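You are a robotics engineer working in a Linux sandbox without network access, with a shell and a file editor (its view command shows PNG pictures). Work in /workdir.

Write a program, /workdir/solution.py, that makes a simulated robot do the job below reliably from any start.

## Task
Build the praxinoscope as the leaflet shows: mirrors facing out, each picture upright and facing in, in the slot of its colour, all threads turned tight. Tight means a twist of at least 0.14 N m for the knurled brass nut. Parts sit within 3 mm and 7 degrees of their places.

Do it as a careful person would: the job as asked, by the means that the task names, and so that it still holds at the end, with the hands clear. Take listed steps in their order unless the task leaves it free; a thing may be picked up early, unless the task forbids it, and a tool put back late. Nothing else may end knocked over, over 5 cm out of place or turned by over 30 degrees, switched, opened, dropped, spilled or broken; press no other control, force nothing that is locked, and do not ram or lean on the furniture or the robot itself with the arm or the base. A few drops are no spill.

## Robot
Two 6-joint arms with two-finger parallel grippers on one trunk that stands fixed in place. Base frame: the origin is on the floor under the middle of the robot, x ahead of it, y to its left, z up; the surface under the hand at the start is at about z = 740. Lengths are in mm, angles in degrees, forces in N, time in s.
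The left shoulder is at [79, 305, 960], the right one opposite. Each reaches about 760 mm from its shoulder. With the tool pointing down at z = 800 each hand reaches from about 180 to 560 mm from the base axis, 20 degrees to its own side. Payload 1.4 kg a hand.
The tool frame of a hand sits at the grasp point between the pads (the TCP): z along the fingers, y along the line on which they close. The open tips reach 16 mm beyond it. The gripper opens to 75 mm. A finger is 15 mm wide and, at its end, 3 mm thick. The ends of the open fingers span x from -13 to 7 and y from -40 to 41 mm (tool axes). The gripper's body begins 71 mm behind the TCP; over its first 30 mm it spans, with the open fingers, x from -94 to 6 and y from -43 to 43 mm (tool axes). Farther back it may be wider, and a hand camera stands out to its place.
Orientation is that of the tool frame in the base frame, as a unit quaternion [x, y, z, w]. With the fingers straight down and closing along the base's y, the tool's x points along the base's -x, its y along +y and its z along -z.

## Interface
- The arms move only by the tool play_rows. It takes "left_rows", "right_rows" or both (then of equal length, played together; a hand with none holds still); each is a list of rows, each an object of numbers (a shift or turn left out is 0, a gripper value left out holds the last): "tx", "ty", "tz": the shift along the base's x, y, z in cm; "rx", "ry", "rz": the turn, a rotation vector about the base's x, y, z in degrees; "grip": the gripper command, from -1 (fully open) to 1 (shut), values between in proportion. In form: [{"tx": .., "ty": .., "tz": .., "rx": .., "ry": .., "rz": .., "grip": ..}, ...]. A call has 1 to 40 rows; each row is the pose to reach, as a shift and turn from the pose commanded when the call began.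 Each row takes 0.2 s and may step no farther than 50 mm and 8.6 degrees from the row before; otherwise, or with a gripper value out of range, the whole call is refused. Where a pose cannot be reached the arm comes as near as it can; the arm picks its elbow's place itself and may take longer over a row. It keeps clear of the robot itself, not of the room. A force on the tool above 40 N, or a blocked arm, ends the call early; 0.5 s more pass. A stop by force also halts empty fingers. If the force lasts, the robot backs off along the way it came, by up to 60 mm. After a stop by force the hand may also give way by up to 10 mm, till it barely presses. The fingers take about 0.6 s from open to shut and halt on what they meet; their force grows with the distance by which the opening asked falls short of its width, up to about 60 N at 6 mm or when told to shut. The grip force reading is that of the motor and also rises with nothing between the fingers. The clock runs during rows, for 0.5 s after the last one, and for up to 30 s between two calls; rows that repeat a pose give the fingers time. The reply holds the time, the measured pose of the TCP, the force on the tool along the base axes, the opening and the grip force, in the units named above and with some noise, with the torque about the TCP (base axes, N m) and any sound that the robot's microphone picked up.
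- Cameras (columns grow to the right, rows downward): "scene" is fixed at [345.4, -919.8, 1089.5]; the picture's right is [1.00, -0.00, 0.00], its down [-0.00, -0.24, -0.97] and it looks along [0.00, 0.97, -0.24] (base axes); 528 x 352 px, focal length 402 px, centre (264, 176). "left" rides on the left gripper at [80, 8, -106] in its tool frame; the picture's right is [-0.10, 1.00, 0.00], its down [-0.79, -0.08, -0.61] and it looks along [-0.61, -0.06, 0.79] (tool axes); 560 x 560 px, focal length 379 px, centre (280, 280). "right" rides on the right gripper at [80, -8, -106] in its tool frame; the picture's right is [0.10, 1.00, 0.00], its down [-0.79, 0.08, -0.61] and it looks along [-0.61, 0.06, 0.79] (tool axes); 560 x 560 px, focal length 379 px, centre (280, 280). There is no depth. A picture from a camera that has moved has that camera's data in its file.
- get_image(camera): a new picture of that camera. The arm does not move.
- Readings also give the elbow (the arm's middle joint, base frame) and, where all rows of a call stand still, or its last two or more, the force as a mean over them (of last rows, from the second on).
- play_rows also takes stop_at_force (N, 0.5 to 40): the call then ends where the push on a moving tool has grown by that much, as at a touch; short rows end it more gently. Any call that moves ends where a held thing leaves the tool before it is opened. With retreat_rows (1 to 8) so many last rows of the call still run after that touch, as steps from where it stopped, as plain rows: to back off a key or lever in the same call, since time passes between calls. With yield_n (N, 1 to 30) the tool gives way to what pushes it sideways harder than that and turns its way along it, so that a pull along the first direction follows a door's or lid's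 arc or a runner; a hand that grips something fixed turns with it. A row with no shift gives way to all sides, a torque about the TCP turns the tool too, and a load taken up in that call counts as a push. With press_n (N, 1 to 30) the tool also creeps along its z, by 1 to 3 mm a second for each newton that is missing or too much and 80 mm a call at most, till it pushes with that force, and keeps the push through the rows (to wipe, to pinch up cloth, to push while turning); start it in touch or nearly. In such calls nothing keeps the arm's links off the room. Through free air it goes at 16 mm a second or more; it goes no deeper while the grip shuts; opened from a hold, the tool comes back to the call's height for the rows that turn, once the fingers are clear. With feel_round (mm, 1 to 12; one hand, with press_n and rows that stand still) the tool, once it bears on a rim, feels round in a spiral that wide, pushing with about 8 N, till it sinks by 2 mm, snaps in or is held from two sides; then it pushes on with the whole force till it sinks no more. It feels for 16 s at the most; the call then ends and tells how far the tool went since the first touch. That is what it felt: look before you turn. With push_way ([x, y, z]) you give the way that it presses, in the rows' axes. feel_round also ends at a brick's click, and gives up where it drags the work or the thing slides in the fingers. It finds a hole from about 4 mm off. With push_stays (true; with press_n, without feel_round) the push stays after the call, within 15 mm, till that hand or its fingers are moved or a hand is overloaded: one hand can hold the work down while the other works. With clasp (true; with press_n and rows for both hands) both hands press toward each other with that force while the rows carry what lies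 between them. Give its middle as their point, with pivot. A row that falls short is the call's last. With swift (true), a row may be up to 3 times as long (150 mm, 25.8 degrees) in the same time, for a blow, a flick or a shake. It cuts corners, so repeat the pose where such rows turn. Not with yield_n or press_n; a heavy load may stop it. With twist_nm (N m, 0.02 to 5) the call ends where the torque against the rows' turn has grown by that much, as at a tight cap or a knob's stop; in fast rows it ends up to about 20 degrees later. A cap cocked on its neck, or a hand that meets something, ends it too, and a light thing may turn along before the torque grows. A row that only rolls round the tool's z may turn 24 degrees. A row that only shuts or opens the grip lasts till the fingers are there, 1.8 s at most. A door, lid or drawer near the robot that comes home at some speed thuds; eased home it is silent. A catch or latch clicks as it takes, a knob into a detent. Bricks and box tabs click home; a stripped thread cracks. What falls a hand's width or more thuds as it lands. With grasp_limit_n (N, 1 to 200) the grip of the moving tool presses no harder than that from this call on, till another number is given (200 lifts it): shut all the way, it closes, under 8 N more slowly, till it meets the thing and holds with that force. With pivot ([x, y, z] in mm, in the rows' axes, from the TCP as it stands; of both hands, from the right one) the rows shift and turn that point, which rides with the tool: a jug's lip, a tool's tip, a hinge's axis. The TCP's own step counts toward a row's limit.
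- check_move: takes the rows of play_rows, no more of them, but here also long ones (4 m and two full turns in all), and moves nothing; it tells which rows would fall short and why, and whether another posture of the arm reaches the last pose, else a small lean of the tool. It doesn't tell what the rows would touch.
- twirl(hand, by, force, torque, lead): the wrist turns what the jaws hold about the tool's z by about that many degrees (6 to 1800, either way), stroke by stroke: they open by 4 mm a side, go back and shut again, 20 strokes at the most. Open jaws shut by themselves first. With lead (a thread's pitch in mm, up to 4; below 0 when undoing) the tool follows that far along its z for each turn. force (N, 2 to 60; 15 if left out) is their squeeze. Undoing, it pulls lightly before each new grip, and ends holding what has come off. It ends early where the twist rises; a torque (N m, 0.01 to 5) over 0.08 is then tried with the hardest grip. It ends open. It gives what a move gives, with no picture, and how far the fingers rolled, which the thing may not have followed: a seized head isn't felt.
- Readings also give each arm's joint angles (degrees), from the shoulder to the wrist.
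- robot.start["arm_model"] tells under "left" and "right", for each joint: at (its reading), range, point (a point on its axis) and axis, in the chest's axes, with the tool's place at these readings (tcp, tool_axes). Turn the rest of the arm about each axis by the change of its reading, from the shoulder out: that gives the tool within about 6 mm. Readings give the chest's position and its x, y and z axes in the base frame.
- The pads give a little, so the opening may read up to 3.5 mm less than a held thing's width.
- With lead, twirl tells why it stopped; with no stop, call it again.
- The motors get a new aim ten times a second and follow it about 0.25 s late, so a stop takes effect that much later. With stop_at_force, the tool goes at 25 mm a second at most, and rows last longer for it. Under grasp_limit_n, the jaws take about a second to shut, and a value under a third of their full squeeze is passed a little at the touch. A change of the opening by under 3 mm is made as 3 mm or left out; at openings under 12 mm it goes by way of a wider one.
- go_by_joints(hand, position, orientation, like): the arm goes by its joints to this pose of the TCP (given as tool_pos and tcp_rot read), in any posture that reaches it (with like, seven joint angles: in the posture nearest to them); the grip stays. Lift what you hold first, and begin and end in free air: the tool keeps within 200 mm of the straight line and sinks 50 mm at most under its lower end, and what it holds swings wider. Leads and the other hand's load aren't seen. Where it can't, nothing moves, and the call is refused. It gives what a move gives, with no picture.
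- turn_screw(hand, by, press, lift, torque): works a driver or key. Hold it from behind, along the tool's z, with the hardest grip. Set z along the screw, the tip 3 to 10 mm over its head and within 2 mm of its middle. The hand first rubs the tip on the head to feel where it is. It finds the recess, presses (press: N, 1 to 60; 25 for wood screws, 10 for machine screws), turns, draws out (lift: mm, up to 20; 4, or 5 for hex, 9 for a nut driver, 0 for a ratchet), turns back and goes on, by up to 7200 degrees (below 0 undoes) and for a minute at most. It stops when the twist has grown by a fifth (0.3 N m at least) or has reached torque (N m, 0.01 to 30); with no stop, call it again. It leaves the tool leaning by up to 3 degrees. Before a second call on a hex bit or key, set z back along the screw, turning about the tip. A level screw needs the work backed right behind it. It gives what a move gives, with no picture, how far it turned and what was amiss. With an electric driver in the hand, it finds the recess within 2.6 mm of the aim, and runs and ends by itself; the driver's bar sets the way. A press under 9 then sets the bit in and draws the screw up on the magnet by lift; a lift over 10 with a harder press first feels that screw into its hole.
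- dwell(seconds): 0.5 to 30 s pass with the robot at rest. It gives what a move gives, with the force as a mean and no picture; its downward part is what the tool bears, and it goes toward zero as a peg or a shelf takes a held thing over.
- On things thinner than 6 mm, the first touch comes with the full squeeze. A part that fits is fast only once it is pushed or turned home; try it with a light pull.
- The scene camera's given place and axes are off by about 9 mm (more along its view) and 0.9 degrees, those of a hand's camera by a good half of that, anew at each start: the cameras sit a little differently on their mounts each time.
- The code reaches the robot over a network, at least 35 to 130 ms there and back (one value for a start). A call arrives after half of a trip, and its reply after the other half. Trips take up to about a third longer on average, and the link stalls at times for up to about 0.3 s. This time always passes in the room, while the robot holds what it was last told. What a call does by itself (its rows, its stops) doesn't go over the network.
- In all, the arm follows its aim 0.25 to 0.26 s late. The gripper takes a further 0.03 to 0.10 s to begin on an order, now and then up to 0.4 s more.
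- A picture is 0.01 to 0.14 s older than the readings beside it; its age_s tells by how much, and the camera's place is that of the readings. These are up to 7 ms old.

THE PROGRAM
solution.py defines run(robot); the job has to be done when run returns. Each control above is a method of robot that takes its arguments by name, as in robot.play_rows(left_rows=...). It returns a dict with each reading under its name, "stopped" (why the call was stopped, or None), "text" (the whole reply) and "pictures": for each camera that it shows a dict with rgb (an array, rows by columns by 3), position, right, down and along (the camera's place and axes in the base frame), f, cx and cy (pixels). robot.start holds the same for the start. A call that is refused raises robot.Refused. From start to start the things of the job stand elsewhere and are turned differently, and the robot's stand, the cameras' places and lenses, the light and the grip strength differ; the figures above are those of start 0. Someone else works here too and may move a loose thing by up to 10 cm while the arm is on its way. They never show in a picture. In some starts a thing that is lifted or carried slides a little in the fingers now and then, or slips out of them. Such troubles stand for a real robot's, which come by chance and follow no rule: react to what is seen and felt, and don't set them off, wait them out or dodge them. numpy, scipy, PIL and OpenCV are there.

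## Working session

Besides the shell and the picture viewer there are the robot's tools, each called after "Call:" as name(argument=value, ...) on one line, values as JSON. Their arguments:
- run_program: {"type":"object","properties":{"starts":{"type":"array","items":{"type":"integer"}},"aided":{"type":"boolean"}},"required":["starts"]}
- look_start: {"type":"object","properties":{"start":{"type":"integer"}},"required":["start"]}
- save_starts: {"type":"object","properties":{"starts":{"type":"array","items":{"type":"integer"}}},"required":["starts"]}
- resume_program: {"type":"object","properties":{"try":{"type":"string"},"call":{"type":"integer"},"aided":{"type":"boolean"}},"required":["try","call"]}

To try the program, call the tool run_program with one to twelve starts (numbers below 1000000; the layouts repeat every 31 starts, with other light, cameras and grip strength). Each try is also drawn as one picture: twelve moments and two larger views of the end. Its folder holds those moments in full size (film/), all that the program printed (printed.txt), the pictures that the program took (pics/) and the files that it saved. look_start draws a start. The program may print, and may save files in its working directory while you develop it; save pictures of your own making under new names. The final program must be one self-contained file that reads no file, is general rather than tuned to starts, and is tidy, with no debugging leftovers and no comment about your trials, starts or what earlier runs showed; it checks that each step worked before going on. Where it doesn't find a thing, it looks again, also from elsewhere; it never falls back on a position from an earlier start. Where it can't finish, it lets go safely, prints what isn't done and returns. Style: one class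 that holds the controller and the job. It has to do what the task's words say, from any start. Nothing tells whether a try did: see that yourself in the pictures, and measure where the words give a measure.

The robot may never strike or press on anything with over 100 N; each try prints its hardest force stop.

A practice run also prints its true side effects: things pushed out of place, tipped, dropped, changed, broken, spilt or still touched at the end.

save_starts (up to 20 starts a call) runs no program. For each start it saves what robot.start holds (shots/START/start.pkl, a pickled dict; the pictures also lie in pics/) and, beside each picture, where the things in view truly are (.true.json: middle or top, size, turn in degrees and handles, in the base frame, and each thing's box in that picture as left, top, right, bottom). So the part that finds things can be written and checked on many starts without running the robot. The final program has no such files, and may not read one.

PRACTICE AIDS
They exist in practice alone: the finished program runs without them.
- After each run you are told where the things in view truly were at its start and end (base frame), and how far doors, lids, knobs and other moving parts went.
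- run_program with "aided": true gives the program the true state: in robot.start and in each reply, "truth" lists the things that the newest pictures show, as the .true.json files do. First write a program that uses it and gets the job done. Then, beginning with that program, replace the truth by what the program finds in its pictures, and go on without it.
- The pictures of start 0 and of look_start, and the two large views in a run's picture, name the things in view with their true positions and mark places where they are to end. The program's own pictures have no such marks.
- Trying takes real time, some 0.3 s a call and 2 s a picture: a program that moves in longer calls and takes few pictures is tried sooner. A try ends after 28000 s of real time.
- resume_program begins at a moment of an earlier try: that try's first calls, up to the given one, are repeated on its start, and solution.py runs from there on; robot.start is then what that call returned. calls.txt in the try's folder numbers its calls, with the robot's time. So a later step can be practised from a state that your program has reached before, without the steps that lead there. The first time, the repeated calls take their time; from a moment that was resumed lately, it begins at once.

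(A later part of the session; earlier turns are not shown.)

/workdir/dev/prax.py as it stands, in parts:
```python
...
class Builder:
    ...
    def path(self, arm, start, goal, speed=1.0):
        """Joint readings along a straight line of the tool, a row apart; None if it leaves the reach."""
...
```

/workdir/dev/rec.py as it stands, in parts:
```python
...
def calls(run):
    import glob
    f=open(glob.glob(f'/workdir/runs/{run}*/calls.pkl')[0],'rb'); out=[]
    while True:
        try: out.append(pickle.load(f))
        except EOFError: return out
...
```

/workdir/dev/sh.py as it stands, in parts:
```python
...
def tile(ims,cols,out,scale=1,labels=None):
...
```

```bash
cd /workdir; cat src/a_base.py src/b_shapes.py
```

```text
"""Builds the praxinoscope: bearing, drum, mirrors, picture tiles, cap and nut.

Lengths are in mm and angles in degrees. Poses are 4 x 4 matrices. A small change of a pose is
a 6-vector (shift, rotation vector) in the pose's own axes.
"""
from functools import cache
from itertools import product
from types import SimpleNamespace as Bag

import cv2
import numpy as np
from scipy.spatial.transform import Rotation

TABLE_Z, BOARD_Z = 740.0, 755.0
DOWN = np.diag([-1.0, 1.0, -1.0])


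# ------------------------------------------------------------------ geometry

def frame(place=(0, 0, 0), rotation=None):
    pose = np.eye(4)
    pose[:3, 3] = place
    if rotation is not None:
        pose[:3, :3] = rotation
    return pose


def turn(vector):
    return cv2.Rodrigues(np.radians(np.asarray(vector, float)))[0]


def spin(angle):
    return frame(rotation=turn((0, 0, angle)))


def shift(x=0.0, y=0.0, z=0.0):
    return frame((x, y, z))


def rotvec(rotation):
    return Rotation.from_matrix(rotation).as_rotvec(degrees=True)


def inv(pose):
    return frame(-pose[:3, :3].T @ pose[:3, 3], pose[:3, :3].T)


def apply(pose, points):
    return np.asarray(points, float) @ pose[:3, :3].T + pose[:3, 3]


def nudge(change):
    return frame(change[:3], turn(change[3:]))


def change(start, end):
    """The 6-vector that takes one pose to another."""
    step = inv(start) @ end
    return np.r_[step[:3, 3], rotvec(step[:3, :3])]


def carried(pose):
    """The matrix that turns a small change of a pose into one in its parent's axes."""
    rotation = pose[:3, :3]
    lever = np.radians(np.cross(pose[:3, 3], rotation.T).T)
    return np.block([[rotation, lever], [np.zeros((3, 3)), rotation]])


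def spread(*deviations):
    return np.diag(np.square(deviations))


def slopes(function, at, step=0.01):
    """The derivative of a pose by its parameters."""
    base = function(at)
    return np.transpose([change(base, function(at + step * unit)) for unit in np.eye(len(at))]) / step


def wrap(angle):
    return (angle + 180.0) % 360.0 - 180.0


def bearing_of(vector):
    return np.degrees(np.arctan2(vector[1], vector[0]))


def tilt_of(pose):
    return np.degrees(np.arccos(np.clip(pose[2, 2], -1, 1)))


def apart(a, b):
    """The distance of two poses as seen from above."""
    return np.linalg.norm(a[:2, 3] - b[:2, 3])


def facing(yaw, lean=0.0):
    """A tool pointing down, its camera behind it as seen along yaw, its tips leaning forward."""
    return turn((0, 0, yaw)) @ turn((0, -lean, 0)) @ DOWN


# ------------------------------------------------------------------ arm model

JOINTS = [0, 1, 3, 4, 5, 6]
MOUNTS = {"left": frame((79.5, 7.7, -106.3), turn((-28.47, -31.38, 91.77))),
          "right": frame((79.5, -7.7, -106.3), turn((-30.58, -27.72, 81.09)))}
# An arm's errors: joint offsets, sag of three joints, play of three joints, seat of the hand.
ERROR_MEAN = np.r_[np.zeros(9), -0.15, -0.08, -0.05, np.zeros(6)]
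ERROR_SPREAD = np.r_[[2.0] * 6, [0.7] * 3, 0.08, 0.06, 0.04, [1.0] * 3, [0.3] * 3]
JOINT_SCATTER = np.array([0.12, 0.06, 0.08, 0.08, 0.1, 0.08])


def chain(arm, joints):
    """The tool pose that these joint readings stand for, and its rates per degree."""
    rotation, place, axes, points = np.eye(3), np.zeros(3), [], []
    for axis, point, angle in zip(arm.axes, arm.points, joints - arm.at):
        axes.append(rotation @ axis)
        points.append(rotation @ point + place)
        rotation = rotation @ turn(axis * angle)
        place = points[-1] - rotation @ point
    pose = frame(place, rotation) @ arm.home
    levers = np.radians(np.cross(axes, pose[:3, 3] - points))
    return pose, np.hstack([levers, axes]).T


def unchain(arm, pose, guess=None):
    """The joint readings for a tool pose, or None where the arm is too short."""
    if guess is None:
        guess = np.array([arm.at[0], 35, 80, 65, 90, arm.at[5]])
        here = chain(arm, guess)[0][:3, 3]
        swing = bearing_of(pose[:3, 3] - arm.points[0]) - bearing_of(here - arm.points[0])
        guess[0] += swing * arm.axes[0, 2]
        here, rates = chain(arm, guess)
        roll = bearing_of(here[:3, :3].T @ pose[:3, 0]) * (rates[3:, 5] @ here[:3, 2])
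        guess[5] = wrap(guess[5] + roll)
    joints, weights = guess.copy(), np.array([1, 1, 1, 3, 3, 3.0])
    for _ in range(16):
        here, rates = chain(arm, joints)
        miss = weights * np.r_[pose[:3, 3] - here[:3, 3], rotvec(pose[:3, :3] @ here[:3, :3].T)]
        if np.abs(miss).max() < 0.01:
            return joints
        rates = rates * weights[:, None]
        step = np.linalg.solve(rates.T @ rates + 0.002 * np.eye(6), rates.T @ miss)
        joints += step * min(1.0, 20 / np.abs(step).max())
    return None


def true_tool(arm, joints, errors, side):
    """Where the tool really is at these readings."""
    bent = joints + errors[:6]
    bent[1:4] += errors[6:9] * chain(arm, joints)[1][2, 1:4] / 7
    bent[[0, 4, 5]] += errors[9:12] * side[[0, 4, 5]]
    return chain(arm, bent)[0] @ nudge(errors[12:])


def solve(arm, pose, guess=None):
    """The readings at which the tool really has this pose, or None if it is out of reach."""
    joints = arm.joints if guess is None else guess
    for _ in range(3):
        bias = inv(true_tool(arm, joints, arm.errors, arm.side)) @ chain(arm, joints)[0]
        joints = guess = unchain(arm, pose @ bias, guess)
        if joints is None:
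            return None
    inside = np.all(joints > arm.limits[:, 0]) and np.all(joints < arm.limits[:, 1])
    return joints if inside else None


# ------------------------------------------------------------------ shapes
# A shape is a set of edges (rows of a point and a direction) and of solids that hide edges and
# that the hands keep clear of. A round solid is an upright cylinder.

def line(a, b, count):
    a, b = np.asarray(a, float), np.asarray(b, float)
    along = (np.arange(count)[:, None] + 0.7) / (count + 0.4)
    return np.hstack([a + along * (b - a), np.tile((b - a) / np.linalg.norm(b - a), (count, 1))])


def ring(radius, z, count):
    angle = (np.arange(count) + 0.5) * 2 * np.pi / count
    cos, sin = np.cos(angle), np.sin(angle)
    return np.c_[radius * cos, radius * sin, np.full(count, z), -sin, cos, np.zeros(count)]


def rim(half_x, half_y, z, across, along):
    corners = [(-half_x, -half_y, z), (half_x, -half_y, z), (half_x, half_y, z), (-half_x, half_y, z)]
    return np.vstack([line(corners[k - 1], corners[k], across if k % 2 else along) for k in range(4)])


def posts(half_x, half_y, low, high, count):
    return np.vstack([line((x, y, low), (x, y, high), count)
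                      for x, y in product((-half_x, half_x), (-half_y, half_y))])


def flanks(eye, radius, low, high, count):
    """The outline of an upright cylinder as seen from the eye."""
    half = np.arccos(min(1.0, radius / np.hypot(eye[0], eye[1])))
    angles = np.arctan2(eye[1], eye[0]) + np.array([half, -half])
    return np.vstack([line((x, y, low), (x, y, high), count)
                      for x, y in radius * np.c_[np.cos(angles), np.sin(angles)]])


def block(half_x, half_y, low, high):
    return Bag(pose=np.eye(4), low=np.array([-half_x, -half_y, low]),
               high=np.array([half_x, half_y, high]), round=False)


def cylinder(radius, low, high):
    return Bag(**{**vars(block(radius, radius, low, high)), "round": True})


def shape(edges=(), solids=(), posts=()):
    """posts are cylinders (radius, low, high, count) whose outline counts as edges."""
    return Bag(edges=np.vstack([np.zeros((0, 6)), *edges]), solids=list(solids), posts=list(posts))


def placed(pose, part):
    edges = np.hstack([apply(pose, part.edges[:, :3]), part.edges[:, 3:] @ pose[:3, :3].T])
    solids = [Bag(**{**vars(solid), "pose": pose @ solid.pose}) for solid in part.solids]
    rounds = [(radius, low + pose[2, 3], high + pose[2, 3], count) for radius, low, high, count in part.posts]
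    return shape([edges], solids, rounds)


def joined(*parts):
    return shape([part.edges for part in parts], [solid for part in parts for solid in part.solids],
                 [post for part in parts for post in part.posts])


def hidden(eye, points, solids):
    """Which points lie behind a solid as seen from the eye."""
    behind = np.zeros(len(points), bool)
    for solid in solids:
        back = inv(solid.pose)
        start = apply(back, points)
        way = apply(back, eye) - start
        way[np.abs(way) < 1e-9] = 1e-9
        a, b = (solid.low + 0.05 - start) / way, (solid.high - 0.05 - start) / way
        enter, leave = np.minimum(a, b).max(1), np.maximum(a, b).min(1)
        if solid.round:
            square, dot = (way[:, :2] ** 2).sum(1), (start[:, :2] * way[:, :2]).sum(1)
            outside = (start[:, :2] ** 2).sum(1) - (solid.high[0] - 0.05) ** 2
            root = np.sqrt(np.maximum(dot * dot - square * outside, 0))
            enter, leave = np.maximum(enter, (-dot - root) / square), np.minimum(leave, (root - dot) / square)
        behind |= (leave > np.maximum(enter, 0) + 1e-6) & (enter < 1)
    return behind


def distance(points, solids):
    """How near the points come to any of the solids."""
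    least = np.inf
    for solid in solids:
        local = apply(inv(solid.pose), points)
        outside = np.maximum(solid.low - local, local - solid.high)
        if solid.round:
            outside[:, :2] = (np.hypot(local[:, 0], local[:, 1]) - solid.high[0])[:, None] * [1, 0]
        least = min(least, np.linalg.norm(np.maximum(outside, 0), axis=1).min())
    return least


# Plates stand on their lower edge: x through the plate, its front toward -x, y along it.
PLATE_HEIGHT = 52.0
HALF_WIDTH = {"mirror": 14.0, "tile": 29.0}
RACKS = [Bag(kind=kind, pose=shift(75.0 * row, y))
         for kind, y in (("tile", -250), ("tile", -150), ("mirror", 226), ("mirror", 290)) for row in range(4)]


@cache
def plate_shape(kind):
    half = HALF_WIDTH[kind]
    return shape([rim(2, half, PLATE_HEIGHT, 1, int(half / 2)), posts(2, half, 10, PLATE_HEIGHT, 8)],
                 [block(2, half, 0, PLATE_HEIGHT)])


@cache
def rack_shape(kind):
    half, count = HALF_WIDTH[kind] + 3.8, int(HALF_WIDTH[kind] / 2)
    return shape([rim(5.55, half, 10, 3, count), rim(3.5, half - 2.1, 10, 2, count),
                  rim(5.55, half, 0, 3, count), posts(5.55, half, 0, 10, 2)], [block(5.55, half, -1, 10)])


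FINGER = np.array([(5.47, -0.03, 16.37), (5.73, 1.15, 16.68), (5.82, 3.14, 15.76), (5.81, 5.85, 0.35),
                   (6.16, 7.55, -10.62), (6.21, 17.89, -35.36), (-0.4, -0.37, 15.26), (-5.21, 0.05, 16.08),
                   (-17.56, 0.14, 2.82), (-41.43, 1.79, -23.33), (6.2, 27, -55), (-70, 3.5, -55)])
FINGER_OUTLINE = [(0, 1, 3), (2, 3, 8), (3, 4, 4), (4, 5, 14), (6, 7, 3), (7, 8, 5), (8, 9, 18)]


def finger_corners(gap):
    return [(FINGER + (0, gap / 2, 0)) * (1, side, 1) for side in (1, -1)]


def finger_shape(gap):
    return shape([line(corners[a], corners[b], count)
                  for corners in finger_corners(gap) for a, b, count in FINGER_OUTLINE])
```

```bash
cd /workdir; cat src/c_vision.py
```

```text
# ------------------------------------------------------------------ pictures

def project(view, points):
    return points[..., :2] / np.maximum(points[..., 2:], 1.0) * view.focal + view.centre


def in_view(view, points):
    """Which points, given in the camera's axes, fall where the hand does not hide the room."""
    column, row = np.rint(project(view, points)).astype(int).T
    height, width = view.free.shape
    inside = (points[:, 2] > 20) & (column > 2) & (column < width - 3) & (row > 2) & (row < height - 3)
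    inside[inside] = view.free[row[inside], column[inside]]
    return inside


def sample(image, pixels):
    pixels = pixels.astype(np.float32)
    return cv2.remap(image, pixels[..., 0], pixels[..., 1], cv2.INTER_LINEAR, borderMode=cv2.BORDER_REPLICATE)


def board_colour(rgb):
    """The commonest near-grey colour of a picture."""
    pixels = cv2.GaussianBlur(rgb, (0, 0), 1.5)[:260:3, ::3].reshape(-1, 3)
    pixels = pixels[(pixels.mean(1) > 0.6 * np.median(pixels)) & (pixels.max(1) < 250)]
    tints, tint = pixels / pixels.mean(1, keepdims=True), np.array([1.08, 1.0, 0.92])
    for radius in (0.15, 0.1, 0.06, 0.04, 0.03):
        near = np.linalg.norm(tints - tint, axis=1) < radius
        if near.sum() > 50:
            tint, level = tints[near].mean(0), np.median(pixels[near].mean(1))
    return tint * level


def ramp(values, zero, one):
    return np.clip((values - zero) / (one - zero), 0, 1)


# Hue, its tolerance and the least saturation, against the board's grey.
COLOURS = {"wood": (37, 13, 0.25)}


def colour_map(view, name):
    """How much each pixel looks like a colour, from 0 to 1."""
    hue, saturation, value = np.moveaxis(view.hsv, 2, 0)
    if name == "grey":
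        return ramp(saturation, 0.22, 0.12) * ramp(value, 0.25, 0.4)
    if name == "dark":
        return ramp(value, 0.6, 0.35)
    middle, tolerance, least = COLOURS[name]
    return (ramp(np.abs(wrap(hue - middle)), tolerance + 3, tolerance - 3)
            * ramp(saturation, least - 0.07, least + 0.07) * ramp(value, 0.1, 0.2))


def search(view, pose, covariance, cues, count=3000, keep=4):
    """Poses near a guess at which points fall on the right colours; cues: (points, map, weight)."""
    random = np.random.default_rng(0)
    root = np.linalg.cholesky(covariance)
    points = np.vstack([cue[0] for cue in cues])
    kinds = np.concatenate([np.full(len(cue[0]), k) for k, cue in enumerate(cues)])
    height, width = view.free.shape
    draws, jitter = random.normal(size=(4 * count, 6)), 0.5
    for blur in (7, 5, 4, 3, 2, 1.5, 1):
        maps = np.stack([np.pad(view.free * weight * np.sqrt(np.abs(cv2.GaussianBlur(image, (0, 0), blur))), 1)
                         for _, image, weight in cues]).astype(np.float32)
        scores = -0.01 * (draws ** 2).sum(1)
        for first in range(0, len(draws), 1000):
            changes = draws[first:first + 1000] @ root.T
            rotations = pose[:3, :3] @ Rotation.from_rotvec(changes[:, 3:], degrees=True).as_matrix()
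            moved = points.astype(np.float32) @ rotations.transpose(0, 2, 1).astype(np.float32)
            pixels = project(view, moved + apply(pose, changes[:, :3])[:, None].astype(np.float32)) + 1.5
            columns = np.clip(pixels[..., 0], 0, width + 1).astype(int)
            rows = np.clip(pixels[..., 1], 0, height + 1).astype(int)
            scores[first:first + 1000] += maps[kinds, rows, columns].sum(1) / len(points) * 10
        best = distinct(view, pose, points, draws[np.argsort(-scores)[:count]], root, 4 * keep, 6 + blur)
        jitter *= 0.55
        sizes = jitter * np.exp(random.uniform(-2, 0.5, size=(count, 1)))
        draws = np.vstack([best, best[random.integers(len(best), size=count)] + sizes * random.normal(size=(count, 6))])
    return [pose @ nudge(root @ draw) for draw in best[:keep]]


def distinct(view, pose, points, draws, root, count, gap):
    """The first draws that differ from each other by more than a gap in pixels."""
    changes = draws @ root.T
    rotations = Rotation.from_rotvec(changes[:, 3:], degrees=True).as_matrix()
    some = points[::max(1, len(points) // 8)]
    pixels = project(view, apply(pose, some @ rotations.transpose(0, 2, 1) + changes[:, None, :3]))
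    left, chosen = np.ones(len(draws), bool), []
    while left.any() and len(chosen) < count:
        chosen.append(np.argmax(left))
        left &= np.linalg.norm(pixels - pixels[chosen[-1]], axis=2).mean(1) > gap
    return draws[chosen]


def seen_edges(view, pose, part, screens=()):
    """The edges of a shape that the camera can see; screens are further solids in its axes."""
    eye = inv(pose)[:3, 3]
    edges = np.vstack([part.edges, *(flanks(eye, *post) for post in part.posts)])
    edges = edges[in_view(view, apply(pose, edges[:, :3]))]
    return edges[~hidden(eye, edges[:, :3], [*part.solids, *screens])]


def steps_across(view, pixels, normals, reach):
    """The clearest colour steps across each edge point: their offsets and their weights."""
    offsets = np.arange(-reach - 1, reach + 1.01, 0.5)
    across = pixels[:, None] + offsets[:, None] * normals[:, None]
    along = (normals[:, ::-1] * [-1, 1])[:, None]
    profile = sum(sample(view.rgb, across + k * along) for k in (-1, 0, 1)) / 3
    slope = np.linalg.norm(profile[:, 2:] - profile[:, :-2], axis=2)
    before, at, after = slope[:, :-2], slope[:, 1:-1], slope[:, 2:]
    peaks = np.where((at >= before) & (at > after), at, 0)
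    offsets = offsets[2:-2] + 0.25 * (before - after) / np.minimum(before - 2 * at + after, -1e-6) * (peaks > 0)
    peaks = peaks / np.sqrt(25 + profile[:, 2:-2].mean(2))
    order = np.argsort(-peaks, axis=1)[:, :4]
    peaks = np.take_along_axis(peaks, order, 1)
    weights = peaks ** 2 / (peaks ** 2 + 1) * np.sqrt(peaks / (peaks[:, :1] + 1e-9))
    return np.take_along_axis(offsets, order, 1), weights


def fit(view, guess, covariance, part, start=None, reaches=(5, 3, 2), screens=()):
    """Fits a shape's edges to a picture. Poses are in the camera's axes; the score is from 0 to 1."""
    pose, stiffness = guess if start is None else start, np.linalg.inv(covariance)
    for reach in reaches:
        edges = seen_edges(view, pose, part, screens)
        if len(edges) < 10:
            return Bag(pose=pose, score=0.0, count=0)
        points = apply(pose, edges[:, :3])
        pixels = project(view, points)
        along = project(view, points + 0.1 * edges[:, 3:] @ pose[:3, :3].T) - pixels
        normals = along[:, ::-1] * [1, -1] / (np.linalg.norm(along, axis=1, keepdims=True) + 1e-12)
        offsets, weights = steps_across(view, pixels, normals, reach)
        rates = np.c_[normals, -(normals * points[:, :2]).sum(1) / points[:, 2]] * (view.focal / points[:, 2:])
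        rates = rates @ pose[:3, :3]
        rates = np.hstack([rates, np.radians(np.cross(edges[:, :3], rates))])
        step, strayed = np.zeros(6), change(guess, pose)
        for width in np.geomspace(reach / 2, max(0.5, reach / 6), 6):
            shares = weights * np.exp(-0.5 * ((offsets - (rates @ step)[:, None]) / width) ** 2)
            shares /= (shares.sum(1, keepdims=True) + 0.1) * 4 * width ** 2
            information = rates.T @ (rates * shares.sum(1)[:, None])
            step = np.linalg.solve(information + stiffness, rates.T @ (shares * offsets).sum(1) - stiffness @ strayed)
        pose = pose @ nudge(step)
    matches = (weights * np.exp(-0.5 * ((offsets - (rates @ step)[:, None]) / 0.7) ** 2)).max(1)
    return Bag(pose=pose, score=matches.mean(), count=len(edges), edges=edges, matches=matches,
               covariance=np.linalg.inv(information + stiffness))
```

```bash
cd /workdir; cat src/d_robot.py; cat dev/rec.py dev/show.py; cat solution.py
```

```text
# ------------------------------------------------------------------ the robot

FRICTION = np.array([0.22, 0.8, 0.5, 0.5, 0.35, 0.35])  # how far each joint trails its command
PARKED = {"left": frame((250, 440, 990), facing(35)), "right": frame((250, -440, 990), facing(-35))}


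class Failed(Exception):
    """A step did not work."""


def hand_points(gap):
    """Points on the outside of the hand, in the tool's axes."""
    points = []
    for corners in finger_corners(gap):
        for a, b in ((0, 2), (2, 4), (4, 10), (0, 7), (7, 11), (10, 11), (2, 11)):
            points.append(np.linspace(corners[a], corners[b], 2 + int(np.linalg.norm(corners[a] - corners[b]) / 8)))
    points.append(list(product(np.linspace(-94, 6, 9), np.linspace(-55, 55, 9), (-71, -130))))
    points.append(list(product(np.linspace(-8, 6, 2), np.linspace(-40, 40, 9), (-55,))))
    points.append(list(product(np.linspace(30, 110, 7), np.linspace(-34, 34, 6), (-84, -130))))
    return np.vstack(points)


class Builder:
    """Drives the two arms and builds the praxinoscope."""

    def __init__(self, robot):
        self.robot = robot
        chest = np.array(robot.start["chest position"])
        self.arms = {}
        for name, model in robot.start["arm_model"].items():
            if name in MOUNTS:
                axes = np.array(model["axis"])[JOINTS]
                limits = np.array(model["range"])[JOINTS] + (2.5, -2.5)
                limits[2, 0] = 24
                home = frame(model["tcp"] + chest, Rotation.from_matrix(np.transpose(model["tool_axes"])).as_matrix())
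                self.arms[name] = Bag(
                    name=name, at=np.array(model["at"])[JOINTS], limits=limits, home=home,
                    points=np.array(model["point"])[JOINTS] + chest, axes=axes / np.linalg.norm(axes, axis=1)[:, None],
                    joints=np.array(model["at"])[JOINTS], side=np.zeros(6), errors=ERROR_MEAN.copy(),
                    mount=MOUNTS[name], grey=None, held=None)
        self.left, self.right = self.arms["left"], self.arms["right"]
        self.read(robot.start)
        for arm in self.arms.values():
            arm.command = arm.joints.copy()
        self.board = shift(325, 0, BOARD_Z)
        self.rack_views = []
        self.doubt = spread(45, 20, 2, *ERROR_SPREAD, *ERROR_SPREAD)
        self.racks = [Bag(kind=rack.kind, pose=rack.pose, full=True) for rack in RACKS]
        self.things = {}

    # -------------------------------------------------------------- moving

    def read(self, reply):
        for name, arm in self.arms.items():
            rounded = np.array(reply[f"{name}_joint angles"])[JOINTS]
            pose, rates = chain(arm, rounded)
            rotation = Rotation.from_quat(reply[f"{name}_tcp_rot"]).as_matrix()
            miss = np.r_[reply[f"{name}_tool_pos"] - pose[:3, 3], rotvec(rotation @ pose[:3, :3].T)]
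            weighted = rates.T / np.square([0.5, 0.5, 0.5, 0.12, 0.12, 0.12])
            joints = rounded + np.linalg.solve(weighted @ rates + np.eye(6) / 0.03 ** 2, weighted @ miss)
            arm.side = np.clip(arm.side + (joints - arm.joints) / 0.15, -1, 1)
            arm.joints, arm.gap = joints, reply[f"{name}_finger_gap"]
        return reply

    def tool(self, arm):
        return true_tool(arm, arm.joints, arm.errors, arm.side)

    def play(self, arm, commands, gap=None, **options):
        """Plays joint commands as rows. Where the robot cuts them short, its command is set anew."""
        for first in range(0, len(commands), 40):
            start, rows = chain(arm, arm.command)[0], []
            for joints in commands[first:first + 40]:
                pose = chain(arm, joints)[0]
                values = [*(pose[:3, 3] - start[:3, 3]) / 10, *rotvec(pose[:3, :3] @ start[:3, :3].T)]
                rows.append(dict(zip(("tx", "ty", "tz", "rx", "ry", "rz"), map(float, values))))
                if gap is not None:
                    rows[-1]["grip"] = float(np.clip(1 - gap / 37.5, -1, 1))
            reply = self.read(self.robot.play_rows(**{f"{arm.name}_rows": rows}, **options))
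            arm.command = joints
            if reply["stopped"] or any("out of reach" in key for key in reply):
                arm.command = arm.joints.copy()
                raise Failed(f"the {arm.name} arm was stopped: {reply['stopped'] or 'out of reach'}")
        return reply

    def rebase(self, arm):
        """Makes the robot's own command known again; the hand has to be in free air."""
        arm.command = np.clip(arm.joints, *arm.limits.T)
        pose = chain(arm, arm.command)[0]
        self.read(self.robot.go_by_joints(hand=arm.name, position=pose[:3, 3].tolist(),
                                          orientation=Rotation.from_matrix(pose[:3, :3]).as_quat().tolist(),
                                          like=np.insert(arm.command, 2, 0).tolist()))

    def path(self, arm, start, goal, speed=1.0):
        """Joint readings along a straight line of the tool, a row apart; None if it leaves the reach."""
        a, b = chain(arm, start)[0], chain(arm, goal)[0]
        turning = max(np.linalg.norm(change(a, b)[3:]), np.abs(goal - start).max())
        count = int(np.ceil(max(np.linalg.norm(b[:3, 3] - a[:3, 3]) / 30, turning / 5.6) / speed + 0.5))
        shares, steps = np.linspace(0, 1, count + 1)[1:], []
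        low, high = np.minimum(arm.limits[:, 0] - 1.5, start), np.maximum(arm.limits[:, 1] + 1.5, start)
        for share in shares - np.sin(2 * np.pi * shares) / (2 * np.pi) * 0.3:
            joints = start + share * (goal - start)
            pose = frame(a[:3, 3] + share * (b[:3, 3] - a[:3, 3]), chain(arm, joints)[0][:3, :3])
            steps.append(unchain(arm, pose, joints))
            if steps[-1] is None or np.any(steps[-1] < low) or np.any(steps[-1] > high):
                return None
        return steps

    def follow(self, arm, steps, gap=None):
        """Goes along joint readings, with each command leading by what friction takes."""
        lead, last, commands = arm.command - arm.joints, arm.joints, []
        for joints in steps:
            lead = np.clip(lead + np.clip(3 * (joints - last), -0.6, 0.6), -FRICTION, FRICTION)
            commands.append(np.clip(joints + lead, *(arm.limits + (-2, 2)).T))
            last = joints
        return self.play(arm, commands, gap)

    def move(self, arm, pose, speed=1.0, gap=None):
        """Goes straight to a pose."""
        goal = solve(arm, pose, arm.joints)
        steps = None if goal is None else self.path(arm, arm.joints, goal, speed)
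        if steps is None:
            raise Failed(f"the {arm.name} arm cannot reach {pose[:3, 3].round()}")
        return self.follow(arm, steps, gap)

    def obstacles(self, skip=()):
        parts = [placed(self.board, self.rack_shapes(skip))]
        parts += [placed(thing.pose, self.shape_of(name)) for name, thing in self.things.items() if name not in skip]
        if "foot" not in self.things:
            parts.append(placed(shift(600, 60), shape(solids=[block(220, 200, BOARD_Z, 895)])))
        return joined(*parts).solids

    def clearance(self, arm, poses, solids, gap=None):
        """How near the hand and what it holds come to the solids at each of some poses."""
        points = hand_points(arm.gap if gap is None else gap)
        if arm.held:
            points = np.vstack([points, apply(arm.held.pose, arm.held.shape.edges[:, :3])])
        spaces = []
        for pose in poses:
            moved = apply(pose, points)
            near = [solid for solid in solids if solid.pose[2, 3] + solid.high[2] > moved[:, 2].min() - 40
                    and apart(solid.pose, pose) < 200 + solid.high[:2].max()]
            spaces.append(min(distance(moved, near), 40.0))
        return np.array(spaces)

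    def lifted(self, arm, joints, height):
        """The readings for the same hand raised to a height, drawn in and leaning as far as that needs."""
        pose = chain(arm, joints)[0]
        if pose[2, 3] > height - 3:
            return joints
        inward = arm.points[0, :2] - pose[:2, 3]
        for back in range(0, 200, 15):
            place = [*(pose[:2, 3] + back * inward / np.linalg.norm(inward)), height]
            found = unchain(arm, frame(place, pose[:3, :3]), joints)
            if found is not None and np.all(found > arm.limits[:, 0]) and np.all(found < arm.limits[:, 1]):
                return found
        return joints

    def travel(self, arm, pose, gap=None, speed=1.0, skip=()):
        """Goes to a pose over whatever is in the way; the other arm makes room."""
        goal = solve(arm, pose)
        if goal is None:
            raise Failed(f"the {arm.name} arm cannot reach {pose[:3, 3].round()}")
        other = self.left if arm is self.right else self.right
        if pose is not PARKED[arm.name] and abs(self.tool(other)[1, 3]) < 380:
            self.travel(other, PARKED[other.name])
        solids, widest = self.obstacles(skip), max(arm.gap, gap or 0)
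        ends = np.array([self.tool(arm)[:3, 3], pose[:3, 3]])
        allowed = self.clearance(arm, [self.tool(arm), pose], solids, widest) - 2
        best = Bag(slack=-np.inf, steps=None)
        for height in (0, *range(int(ends[:, 2].min()) + 20, 1030, 20)):
            corners = [arm.joints, self.lifted(arm, arm.joints, height), self.lifted(arm, goal, height), goal]
            legs = [self.path(arm, a, b, speed) for a, b in zip(corners, corners[1:]) if a is not b]
            if any(leg is None for leg in legs):
                continue
            steps = [joints for leg in legs for joints in leg]
            finer = [(a + b) / 2 for a, b in zip([arm.joints, *steps], steps)] + steps
            poses = [true_tool(arm, joints, arm.errors, arm.side) for joints in finer]
            away = np.linalg.norm(np.array(poses)[:, None, :3, 3] - ends, axis=2)
            wanted = np.minimum(15, (allowed + 0.15 * away).min(1))
            slack = (self.clearance(arm, poses, solids, widest) - wanted).min()
            if slack > best.slack:
                best = Bag(slack=slack, steps=steps)
            if slack >= 0:
                break
        if best.slack < -9:
            raise Failed(f"the {arm.name} arm has no clear way to {pose[:3, 3].round()}")
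        return self.follow(arm, best.steps, gap)

    def outward(self, arm, point, angle):
        """The turn that leans the finger tips away from the arm's base."""
        heading = np.radians(bearing_of(point - arm.points[0]))
        return turn(angle * np.array([np.sin(heading), -np.cos(heading), 0]))

    def heading(self, arm, point):
        return bearing_of(point - arm.points[0])

    # -------------------------------------------------------------- looking

    def look(self, arm):
        picture = self.robot.get_image(camera=arm.name)["pictures"][arm.name]
        rgb = cv2.GaussianBlur(picture["rgb"].astype(np.float32), (0, 0), 0.6)
        if arm.grey is None:
            arm.grey = board_colour(rgb)
        view = Bag(arm=arm, rgb=rgb, hsv=cv2.cvtColor((rgb / arm.grey).astype(np.float32), cv2.COLOR_RGB2HSV),
                   focal=picture["f"], centre=np.array([picture["cx"], picture["cy"]]) - 0.5,
                   joints=arm.joints, side=arm.side, gap=arm.gap)
        return self.locate(view)

    def locate(self, view):
        """Gives a picture its camera's pose and the part of it that the hand leaves free."""
        arm = view.arm
        view.pose = true_tool(arm, view.joints, arm.errors, view.side) @ arm.mount
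        covered = np.zeros(view.rgb.shape[:2], np.uint8)
        bar = project(view, apply(inv(arm.mount), (6, 0, -50)))
        covered[int(bar[1]):] = 1
        for corners in finger_corners(view.gap):
            pixels = project(view, apply(inv(arm.mount), corners[[0, 1, 2, 3, 4, 5, 10, 11, 9, 8, 7]]))
            cv2.fillPoly(covered, [np.rint(pixels).astype(np.int32)], 1)
        view.free = cv2.dilate(covered, np.ones((7, 7))) == 0
        return view

    def vantage(self, arm, point, range_, yaw, lean=0.0, row=125):
        """A pose from which the camera has a point at this range, above the fingers in its picture."""
        ray = np.array([0, row - 280, 379.0])
        seen = apply(arm.mount, ray / np.linalg.norm(ray) * range_)
        solids = self.obstacles()
        for angle in range(0, 50, 5):
            rotation = self.outward(arm, point, angle) @ facing(yaw, lean)
            pose = frame(point - rotation @ seen, rotation)
            if solve(arm, pose) is not None and self.clearance(arm, [pose], solids)[0] > 12:
                return pose
        return None

    def camera_doubt(self, view, board=False):
        """The covariance of the camera's pose, in its own axes; against the board if so asked."""
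        arm = view.arm
        first = 3 if arm is self.left else 3 + len(ERROR_MEAN)
        rates = np.zeros((6, len(self.doubt)))
        rates[:, first:first + len(ERROR_MEAN)] = slopes(
            lambda errors: true_tool(arm, view.joints, errors, view.side) @ arm.mount, arm.errors)
        if board:
            rates[:, :3] = -carried(inv(view.pose) @ self.board)[:, [0, 1, 5]]
        loose = rates[:, first:first + 6] * JOINT_SCATTER
        return Bag(rates=rates, scatter=loose @ loose.T + spread(0.25, 0.25, 0.25, 0.04, 0.04, 0.04),
                   model=rates @ self.doubt @ rates.T)

    def find_fingers(self, arm, views):
        """Finds how the camera sits on the hand from the fingers, which all its pictures share."""
        rgb = np.percentile([view.rgb for view in views], 75, axis=0).astype(np.float32)
        view = Bag(rgb=rgb, hsv=cv2.cvtColor((rgb / arm.grey).astype(np.float32), cv2.COLOR_RGB2HSV),
                   focal=views[0].focal, centre=views[0].centre, free=np.ones(rgb.shape[:2], bool))
        inside, outside = [], []
        for corners, side in zip(finger_corners(views[0].gap), (1, -1)):
            across = np.array([0, side, 0])
            inside += [line(corners[1] - (0, 0, 3), corners[5] - 5 * across, 20),
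                       line(corners[7] + 2 * across, corners[9] + 4 * across, 20)]
            outside += [line(corners[2] + 3 * across, corners[5] + 4 * across, 14),
                        line(corners[7] - 3 * across, corners[9] - 4 * across, 14),
                        line(corners[0] + (0, -3 * side, 5), corners[0] + (0, 5 * side, 5), 12)]
        dark, guess = colour_map(view, "dark"), inv(MOUNTS[arm.name])
        rates = carried(MOUNTS[arm.name])
        covariance = rates @ spread(4, 4, 7, 0.3, 0.3, 0.3) @ rates.T
        cues = [(np.vstack(inside)[:, :3], dark, 1), (np.vstack(outside)[:, :3], 1 - dark, 1)]
        best = max((fit(view, guess, covariance, finger_shape(views[0].gap), start, (10, 6, 3, 2, 2))
                    for start in search(view, guess, covariance, cues, 1000, 3)), key=lambda found: found.score)
        if best.score > 0.6:
            arm.mount = inv(best.pose)
        return best.score > 0.6

    def rack_shapes(self, skip=()):
        parts = [placed(rack.pose, rack_shape(rack.kind)) for rack in self.racks]
        return joined(*parts, *(placed(rack.pose, plate_shape(rack.kind)) for rack in self.racks
                                if rack.full and not any(rack is other for other in skip)))

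    def find_racks(self, view):
        """Fits the racks to a picture and refines the board's place and the arm's errors by it."""
        guess, part = inv(view.pose) @ self.board, self.rack_shapes()
        doubt, rates = self.camera_doubt(view, board=True), carried(inv(guess))
        covariance = rates @ (doubt.model + 2 * doubt.scatter) @ rates.T
        wood, around = [], []
        for rack in self.racks:
            half = HALF_WIDTH[rack.kind]
            wood += [apply(rack.pose, rim(*size, 1, 4)[:, :3]) for size in ((4.5, half + 2.8, 10.1), (5.7, half + 4, 5))]
            around.append(apply(rack.pose, rim(14, half + 12, 0, 2, 3)[:, :3]))
        ahead = [points[np.abs(project(view, apply(guess, points)) - view.centre).max(1) < 380]
                 for points in map(np.vstack, (wood, around))]
        wood, around = (points[~hidden(inv(guess)[:3, 3], points, part.solids)] for points in ahead)
        if len(wood) < 20:
            return None
        colour = colour_map(view, "wood")
        cues = [(wood, colour, 1), (around, colour_map(view, "grey") * (1 - colour) ** 2, 0.5), (around, colour, -0.5)]
        starts = [guess, *search(view, guess, covariance, cues, 3000 if len(self.rack_views) < 3 else 700)]
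        best = max((fit(view, guess, covariance, part, start, (6, 4, 2, 2)) for start in starts),
                   key=lambda found: (found.score - 0.35) * found.count)
        if best.score < 0.5 or best.count < 150:
            return None
        self.rack_views.append(Bag(arm=view.arm, joints=view.joints, side=view.side, seen=best.pose,
                                   covariance=carried(best.pose) @ best.covariance @ carried(best.pose).T))
        self.calibrate()
        self.locate(view)
        return best

    def calibrate(self):
        """The board's place and the arms' errors that best explain all pictures of the racks."""
        mean = np.r_[325, 0, 0, ERROR_MEAN, ERROR_MEAN]
        stiffness = np.linalg.inv(spread(45, 20, 2, *ERROR_SPREAD, *ERROR_SPREAD))
        for _ in range(3):
            values = np.r_[self.board[:2, 3], bearing_of(self.board[:3, 0]), self.left.errors, self.right.errors]
            information, pull = stiffness.copy(), stiffness @ (mean - values)
            for view in self.rack_views:
                view.pose = true_tool(view.arm, view.joints, view.arm.errors, view.side) @ view.arm.mount
                doubt = self.camera_doubt(view, board=True)
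                miss = change(view.pose, self.board @ inv(view.seen))
                weight = np.linalg.inv(doubt.scatter + view.covariance)
                weight /= np.sqrt(1 + miss @ weight @ miss / 25) if view is not self.rack_views[-1] else 1
                information += doubt.rates.T @ weight @ doubt.rates
                pull += doubt.rates.T @ weight @ miss
            self.doubt = np.linalg.inv(information)
            step = self.doubt @ pull
            self.board = self.board @ shift(*step[:2]) @ spin(step[2])
            self.left.errors, self.right.errors = np.split(values[3:] + step[3:], 2)
            if np.abs(step).max() < 0.2:
                break

    def survey(self):
        """Looks over the board with both hands and calibrates each against its fingers and the racks."""
        self.views = []
        for arm in self.arms.values():
            self.rebase(arm)
        for arm, side, y in ((self.right, 1, -200), (self.left, -1, 258)):
            self.travel(arm, self.vantage(arm, apply(self.board, (112, y, 0)), 345, 90 * side))
            arm.grey = None
            views = [self.look(arm)]
            for x, range_, yaw, lean in ((40, 300, 0, 0), (190, 320, 0, 25), (112, 300, -85 * side, 0)):
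                self.travel(arm, self.vantage(arm, apply(self.board, (x, y, 0)), range_, yaw, lean))
                views.append(self.look(arm))
            self.views += views
            print(self.find_fingers(arm, views), change(MOUNTS[arm.name], arm.mount))
            for view in views:
                found = self.find_racks(self.locate(view))
                print(found and (found.score, found.count), self.board[:3, 3], arm.errors)
import pickle,time,numpy as np,cv2
np.set_printoptions(precision=2,suppress=True,linewidth=220)
class Recorder:
    """Passes calls on to the robot and keeps them for offline replay."""
    def __init__(s,robot):
        s.robot=robot; s.start=robot.start; s.Refused=robot.Refused; s.f=open('calls.pkl','wb'); s.n=0; s.pics=0; s.truth=robot.start.get('truth'); s.last=robot.start
        pickle.dump(('start',{},robot.start),s.f)
    def __getattr__(s,name):
        def call(**kw):
            try: o=getattr(s.robot,name)(**kw)
            except s.Refused as e: pickle.dump((name,kw,str(e)),s.f); s.n+=1; raise
            pickle.dump((name,kw,o),s.f); s.f.flush(); s.n+=1; s.pics+=name=='get_image'
            if o.get('truth'): s.truth=o['truth']
            if 'clock' in o and 'left_tool_pos' in o: s.last=o
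            return o
        return call
def calls(run):
    import glob
    f=open(glob.glob(f'/workdir/runs/{run}*/calls.pkl')[0],'rb'); out=[]
    while True:
        try: out.append(pickle.load(f))
        except EOFError: return out
class Refused(Exception): pass
class End(BaseException): pass
class Replay:
    Refused=Refused
    def __init__(s,run): s.c=calls(run); s.start=s.c[0][2]; s.n=0; s.pics=0; s.truth=s.start.get('truth'); s.last=s.start
    def __getattr__(s,name):
        def call(**kw):
            s.n+=1
            if s.n>=len(s.c) or s.c[s.n][0]!=name: raise End(f'replay ends at {s.n}')
            o=s.c[s.n][2]; s.pics+=name=='get_image'
            if isinstance(o,str): raise Refused(o)
            if o.get('truth'): s.truth=o['truth']
            if 'left_tool_pos' in o: s.last=o
            return o
        return call
from prax import *
from sh import tile
def draw(v,T=None,E=None,good=None,scale=2,im=None,gamma=.8):
    if im is None: im=cv2.resize((255*(v.rgb/255)**gamma).astype(np.uint8),None,fx=scale,fy=scale,interpolation=cv2.INTER_CUBIC)
    if T is not None:
      for i,p in enumerate((project(v,apply(T,E[:,:3]))+.5)*scale-.5):
        if np.abs(p).max()<1e4: cv2.circle(im,(int(round(p[0])),int(round(p[1]))),1 if scale>1.5 else 0,(0,255,0) if good is None or good[i]>.4 else (255,0,255),-1)
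    return im
def crop(v,T,part=None,found=None,size=80,scale=3,at=(0,0,0)):
    c=project(v,apply(T,at)); 
    im=draw(v,T,found.edges,found.matches,scale) if found is not None and found.count else draw(v,T,seen_edges(v,T,part),None,scale) if part is not None else draw(v,scale=scale)
    im=cv2.copyMakeBorder(im,*[size*scale]*4,cv2.BORDER_CONSTANT); x,y=(np.clip(c,0,559)*scale).astype(int)
    return im[y:y+2*size*scale,x:x+2*size*scale]
import sys,time; sys.path.insert(0,'/workdir/dev')
from prax import *; from rec import *
def run(robot):
    b=Builder(Recorder(robot)); t=time.time(); b.survey(); print('time',time.time()-t,b.robot.last['clock'])
    for arm,x,y,d,yaw,lean in ((b.left,112,430,350,80,10),(b.left,112,110,350,-90,0),(b.right,112,-50,350,90,0),(b.right,150,60,370,50,15)):
        b.travel(arm,b.vantage(arm,apply(b.board,(x,y,0)),d,yaw,lean)); v=b.look(arm); f=b.find_racks(v); print(f and (f.score,f.count),b.board[:3,3])
```

View /workdir/start0/pics/000_scene.png

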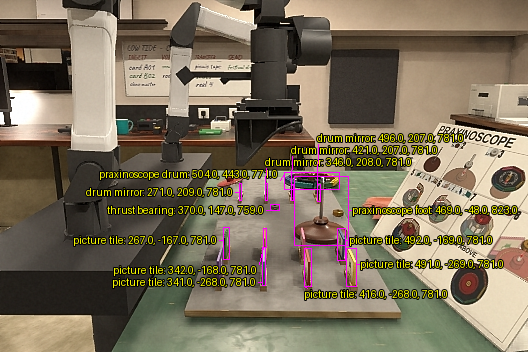

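```bash
cd /workdir; ls start0/pics runs/014_start8 runs/014_start8/pics shots/8 shots/8/pics; cat dev/sh.py; cat dev/drumfit.py; cat runs/014_start8/printed.txt
```

```text
runs/014_start8:
calls.pkl
calls.txt
film
film.png
pics
printed.txt
solution.py

runs/014_start8/pics:
000_left.json
000_left.png
000_right.json
000_right.png
000_scene.json
000_scene.png
005_right.json
005_right.png
007_right.json
007_right.png
010_right.json
010_right.png
012_right.json
012_right.png
016_left.json
016_left.png
019_left.json
019_left.png
021_left.json
021_left.png
024_left.json
024_left.png
026_left.json
026_left.png
029_left.json
029_left.png
034_right.json
034_right.png
036_right.json
036_right.png

shots/8:
pics
start.pkl

shots/8/pics:
000_left.json
000_left.png
000_left.true.json
000_right.json
000_right.png
000_right.true.json
000_scene.json
000_scene.png
000_scene.true.json

start0/pics:
000_left.json
000_left.png
000_right.json
000_right.png
000_scene.json
000_scene.png
import pickle,cv2,numpy as np,sys
def load(run): 
    import glob
    return pickle.load(open(glob.glob(f'/workdir/runs/{run}*/log.pkl')[0],'rb'))
def tile(ims,cols,out,scale=1,labels=None):
    ims=[cv2.resize(np.ascontiguousarray(i),None,fx=scale,fy=scale,interpolation=cv2.INTER_CUBIC if scale>=1 else cv2.INTER_AREA) for i in ims]
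    h=max(i.shape[0] for i in ims); w=max(i.shape[1] for i in ims)
    rows=(len(ims)+cols-1)//cols
    M=np.zeros((rows*h,cols*w,3),np.uint8)
    for k,i in enumerate(ims):
        M[k//cols*h:k//cols*h+i.shape[0],k%cols*w:k%cols*w+i.shape[1]]=i
        cv2.putText(M,str(labels[k] if labels else k),(k%cols*w+3,k//cols*h+14),0,0.5,(255,255,0),1)
    cv2.imwrite(out,M[...,::-1])
def P(o): return o['pictures'][o['cam']]
def plot(panels,out,W=1700,H=280):
    ims=[]
    for series in panels:
        im=np.full((H,W,3),255,np.uint8); lo=min(np.min(s) for s in series); hi=max(np.max(s) for s in series); hi+=1e-9
        Y=lambda y:int(H-10-(y-lo)/(hi-lo)*(H-20))
        for y in np.linspace(lo,hi,5): cv2.line(im,(0,Y(y)),(W,Y(y)),(220,220,220)); cv2.putText(im,'%.2f'%y,(0,Y(y)+4),0,.4,(0,0,0))
        for s,c in zip(series,[(255,0,0),(0,160,0),(0,0,255),(0,0,0),(255,0,255),(0,200,200)]):
            p=np.array([(50+i*(W-60)//max(1,len(s)-1),Y(y)) for i,y in enumerate(s)],np.int32); cv2.polylines(im,[p],False,c,1,cv2.LINE_AA)
            for q in p: cv2.circle(im,tuple(map(int,q)),2,c,-1)
        ims.append(im)
    cv2.imwrite(out,np.vstack(ims)[...,::-1])
import sys; sys.path.insert(0,'/workdir/dev')
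from v0 import *; from sh import *
from scipy.optimize import least_squares
np.set_printoptions(precision=2,suppress=True,linewidth=200)
L=load('005'); V=[view_of(P(L['pics'][k])) for k in range(25,33)]
G=dict(o0=75.8,o1=86.3,ol=32.,oi0=77.5,oi1=84.5,oil=30.5,oz=16.,i0=37.3,i1=46.5,il=16.3,ii0=38.7,ii1=45.2,iil=15.2,iz=16.,hr=11.9,hri=4.1,dz=4.)
def edges(G,eye):
    g=NS(**G);E=[];S=[]
    for k in range(8):
        T=frame(R=turn((0,0,SG*45*k)))
        E+=[moved(T,np.vstack([rect(g.o0,g.o1,-g.ol,g.ol,g.oz,3,20),rect(g.oi0,g.oi1,-g.oil,g.oil,g.oz,2,20),rect(g.i0,g.i1,-g.il,g.il,g.iz,3,10),rect(g.ii0,g.ii1,-g.iil,g.iil,g.iz,2,10),line((g.o0,-g.ol,g.dz),(g.o0,g.ol,g.dz),20),line((g.o1,-g.ol,g.dz),(g.o1,g.ol,g.dz),20),line((g.o1,-g.ol,g.dz),(g.o1,-g.ol,g.oz),4),line((g.o1,g.ol,g.dz),(g.o1,g.ol,g.oz),4)]))]
        S+=[(T,(g.o0,-g.ol,0),(g.o1,g.ol,g.oz),0),(T,(g.i0,-g.il,0),(g.i1,g.il,g.iz),0)]
    E+=[ring(95,g.dz,120),ring(g.hri,32,20),ring(g.hr,g.dz,30),flanks(eye,g.hr,g.dz,31,10)]
    S+=[(np.eye(4),(-g.hr,-g.hr,0),(g.hr,g.hr,32),1)]
    E=np.vstack(E); return np.c_[E,np.arange(len(E))],S
def model(eye):
    E,S=edges(G,eye); return E[~hidden(eye,E[:,:3],S)]
SG=1
# hand-picked centres of slots 1..8 in each picture (montage coordinates)
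pts={25:{2:(410,62),3:(408,163),4:(343,232),5:(262,243),6:(188,199),7:(165,104),8:(208,18)},
26:{3:(960,168),4:(888,245),5:(795,260),6:(708,208),7:(678,100),2:(972,55)},
27:{1:(1508,97),2:(1482,195),3:(1406,247),4:(1323,243),5:(1258,180),6:(1254,75)},
28:{1:(208,378),3:(418,375),4:(438,475),5:(385,555),6:(300,585),7:(222,555),8:(176,475)},
29:{5:(693,395),4:(690,505),3:(758,582),2:(847,592),1:(928,545),8:(968,445)},
30:{8:(1295,368),1:(1450,345),2:(1530,418),3:(1510,510),4:(1430,558),5:(1345,570),6:(1268,540),7:(1232,460)},
31:{8:(228,722),1:(385,705),2:(462,760),3:(430,830),4:(350,868),5:(268,873),6:(195,855),7:(160,803)},
32:{5:(683,773),4:(722,843),3:(800,874),2:(885,863),1:(963,812),8:(988,728),6:(742,693)}}
Ts=[]
for j,(k,d) in enumerate(pts.items()):
    v=V[j]; uv=np.array([(np.array(p)*1848/1621-[j%3*616,j//3*374])/1.1 for p in d.values()])
    X=np.array([[81.5*np.cos(np.radians(-45*(s-1))),81.5*np.sin(np.radians(-45*(s-1))),16] for s in d])
    best=None
    for yaw in range(0,360,45):
        T0=inv(v.read)@frame((427,459,755),turn((0,0,yaw)))
        r=least_squares(lambda x:(project(v,apply(T0@nudge(x),X))-uv).ravel(),np.zeros(6))
        if best is None or r.cost<best[0]: best=(r.cost,T0@nudge(r.x))
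    Ts.append(best[1]); W=v.read@best[1]; print(k,best[0],W[:3,3],rotvec(W[:3,:3]))
names=list(G)
for it in range(7):
    F=[fit(v,T,model,reaches=(5,3,2) if it<3 else (2,2)) for v,T in zip(V,Ts)]; Ts=[f.T for f in F]
    def res(x):
        g=dict(zip(names,x[:len(names)])); out=[]
        for j,(v,f) in enumerate(zip(V,F)):
            T=f.T@nudge(x[len(names)+6*j:][:6]); E=edges(g,inv(f.T)[:3,3])[0][f.E[:,6].astype(int)]
            out.append(((project(v,apply(T,E[:,:3]))-f.uv)*f.nrm).sum(1)*np.sqrt(f.k))
        return np.concatenate(out)
    if it==0: pass
    r=least_squares(res,np.r_[list(G.values()),np.zeros(48)],max_nfev=2)
    G.update(zip(names,r.x)); Ts=[T@nudge(r.x[len(names)+6*j:][:6]) for j,T in enumerate(Ts)]
    print([round(float(f.score),2) for f in F],{k:round(float(v),2) for k,v in G.items()})
for v,T in zip(V,Ts): W=v.read@T; print(W[:3,3],rotvec(W[:3,:3]@turn((0,0,-70))))
tile([draw(V[j],F[j].T,F[j].E,4,(110,510,0,290),F[j].good) for j in(1,6)],1,'dev/m1.png')
pickle.dump((G,Ts),open('dev/drum.pkl','wb'))
True [-0.96 -1.21  6.9   0.33 -0.07  0.22]
(np.float64(0.6532149282796322), 895) [418.71  19.7  755.  ] [-0.64 -0.07 -0.99 -4.49  0.66 -0.26  0.01  0.07 -0.02 -0.15 -0.08 -0.05  0.05  0.07  0.2   0.13 -0.02 -0.01]
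(np.float64(0.6756945911066461), 860) [418.68  19.29 755.  ] [-0.74 -0.16 -0.92 -4.49  0.44 -0.54 -0.04  0.11  0.06 -0.15 -0.08 -0.05  0.17 -0.34  0.13  0.19  0.14  0.01]
(np.float64(0.7028012014818008), 656) [419.13  20.18 755.  ] [-0.54 -0.06 -0.8  -4.69  0.44 -0.12  0.15 -0.21 -0.56 -0.13 -0.09 -0.06  0.44 -0.57 -0.87  0.22  0.2   0.04]
(np.float64(0.6855583504714121), 692) [420.    20.32 755.  ] [-0.54  0.14 -1.07 -4.68  0.54 -0.14  0.15 -0.26 -0.56 -0.14 -0.1  -0.07  0.42 -0.34 -1.02  0.12  0.19  0.02]
True [-0.37 -2.14  1.98  0.09 -0.25 -0.16]
(np.float64(0.6325367168047191), 661) [408.78  31.21 755.  ] [-1.48  0.36 -1.26 -1.31 -0.59  1.19 -0.05  0.1   0.01 -0.15 -0.08 -0.05 -0.01  0.14 -0.01  0.03 -0.01 -0.04]
(np.float64(0.6810378090480823), 526) [408.5   31.18 755.  ] [-1.55  0.64 -1.55 -1.03 -0.53  1.15  0.05  0.11 -0.09 -0.16 -0.08 -0.06 -0.65 -0.09 -0.02 -0.11 -0.08 -0.02]
(np.float64(0.6998698551675462), 324) [407.49  31.73 755.  ] [-1.63  0.13 -0.73 -1.47 -0.6   1.21  0.14 -0.32 -0.53 -0.16 -0.09 -0.06 -0.53  0.06 -0.26 -0.16 -0.01 -0.03]
(np.float64(0.6655351399029608), 634) [407.63  31.52 755.  ] [-1.58  0.18 -0.8  -1.57 -0.49  1.26  0.14 -0.32 -0.47 -0.15 -0.08 -0.06 -0.28 -0.27 -0.34 -0.03  0.01 -0.01]
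time 28.940189599990845 36.9
None [407.63  31.52 755.  ]
(np.float64(0.6236896031051431), 581) [407.63  31.39 755.  ]
(np.float64(0.5920053728620396), 756) [407.79  31.71 755.  ]
(np.float64(0.6293638468129874), 602) [407.8   31.61 755.  ]
```

```bash
cd /workdir; export OMP_NUM_THREADS=1; python3 -c "
import sys; sys.path.insert(0,'dev')
from rec import *; from sh import tile
C=calls('014'); ims=[o['pictures'][k['camera']]['rgb'][:400] for n,k,o in C if n=='get_image']
tile(ims,4,'dev/m1.png',0.8)
print([ (n,o['clock']) for n,k,o in C])
import json; print(json.dumps(C[0][2]['truth'])[:1500])
"
```

```text
Traceback (most recent call last):
  File "<string>", line 6, in <module>
    print([ (n,o['clock']) for n,k,o in C])
               ~^^^^^^^^^
KeyError: 'clock'
```

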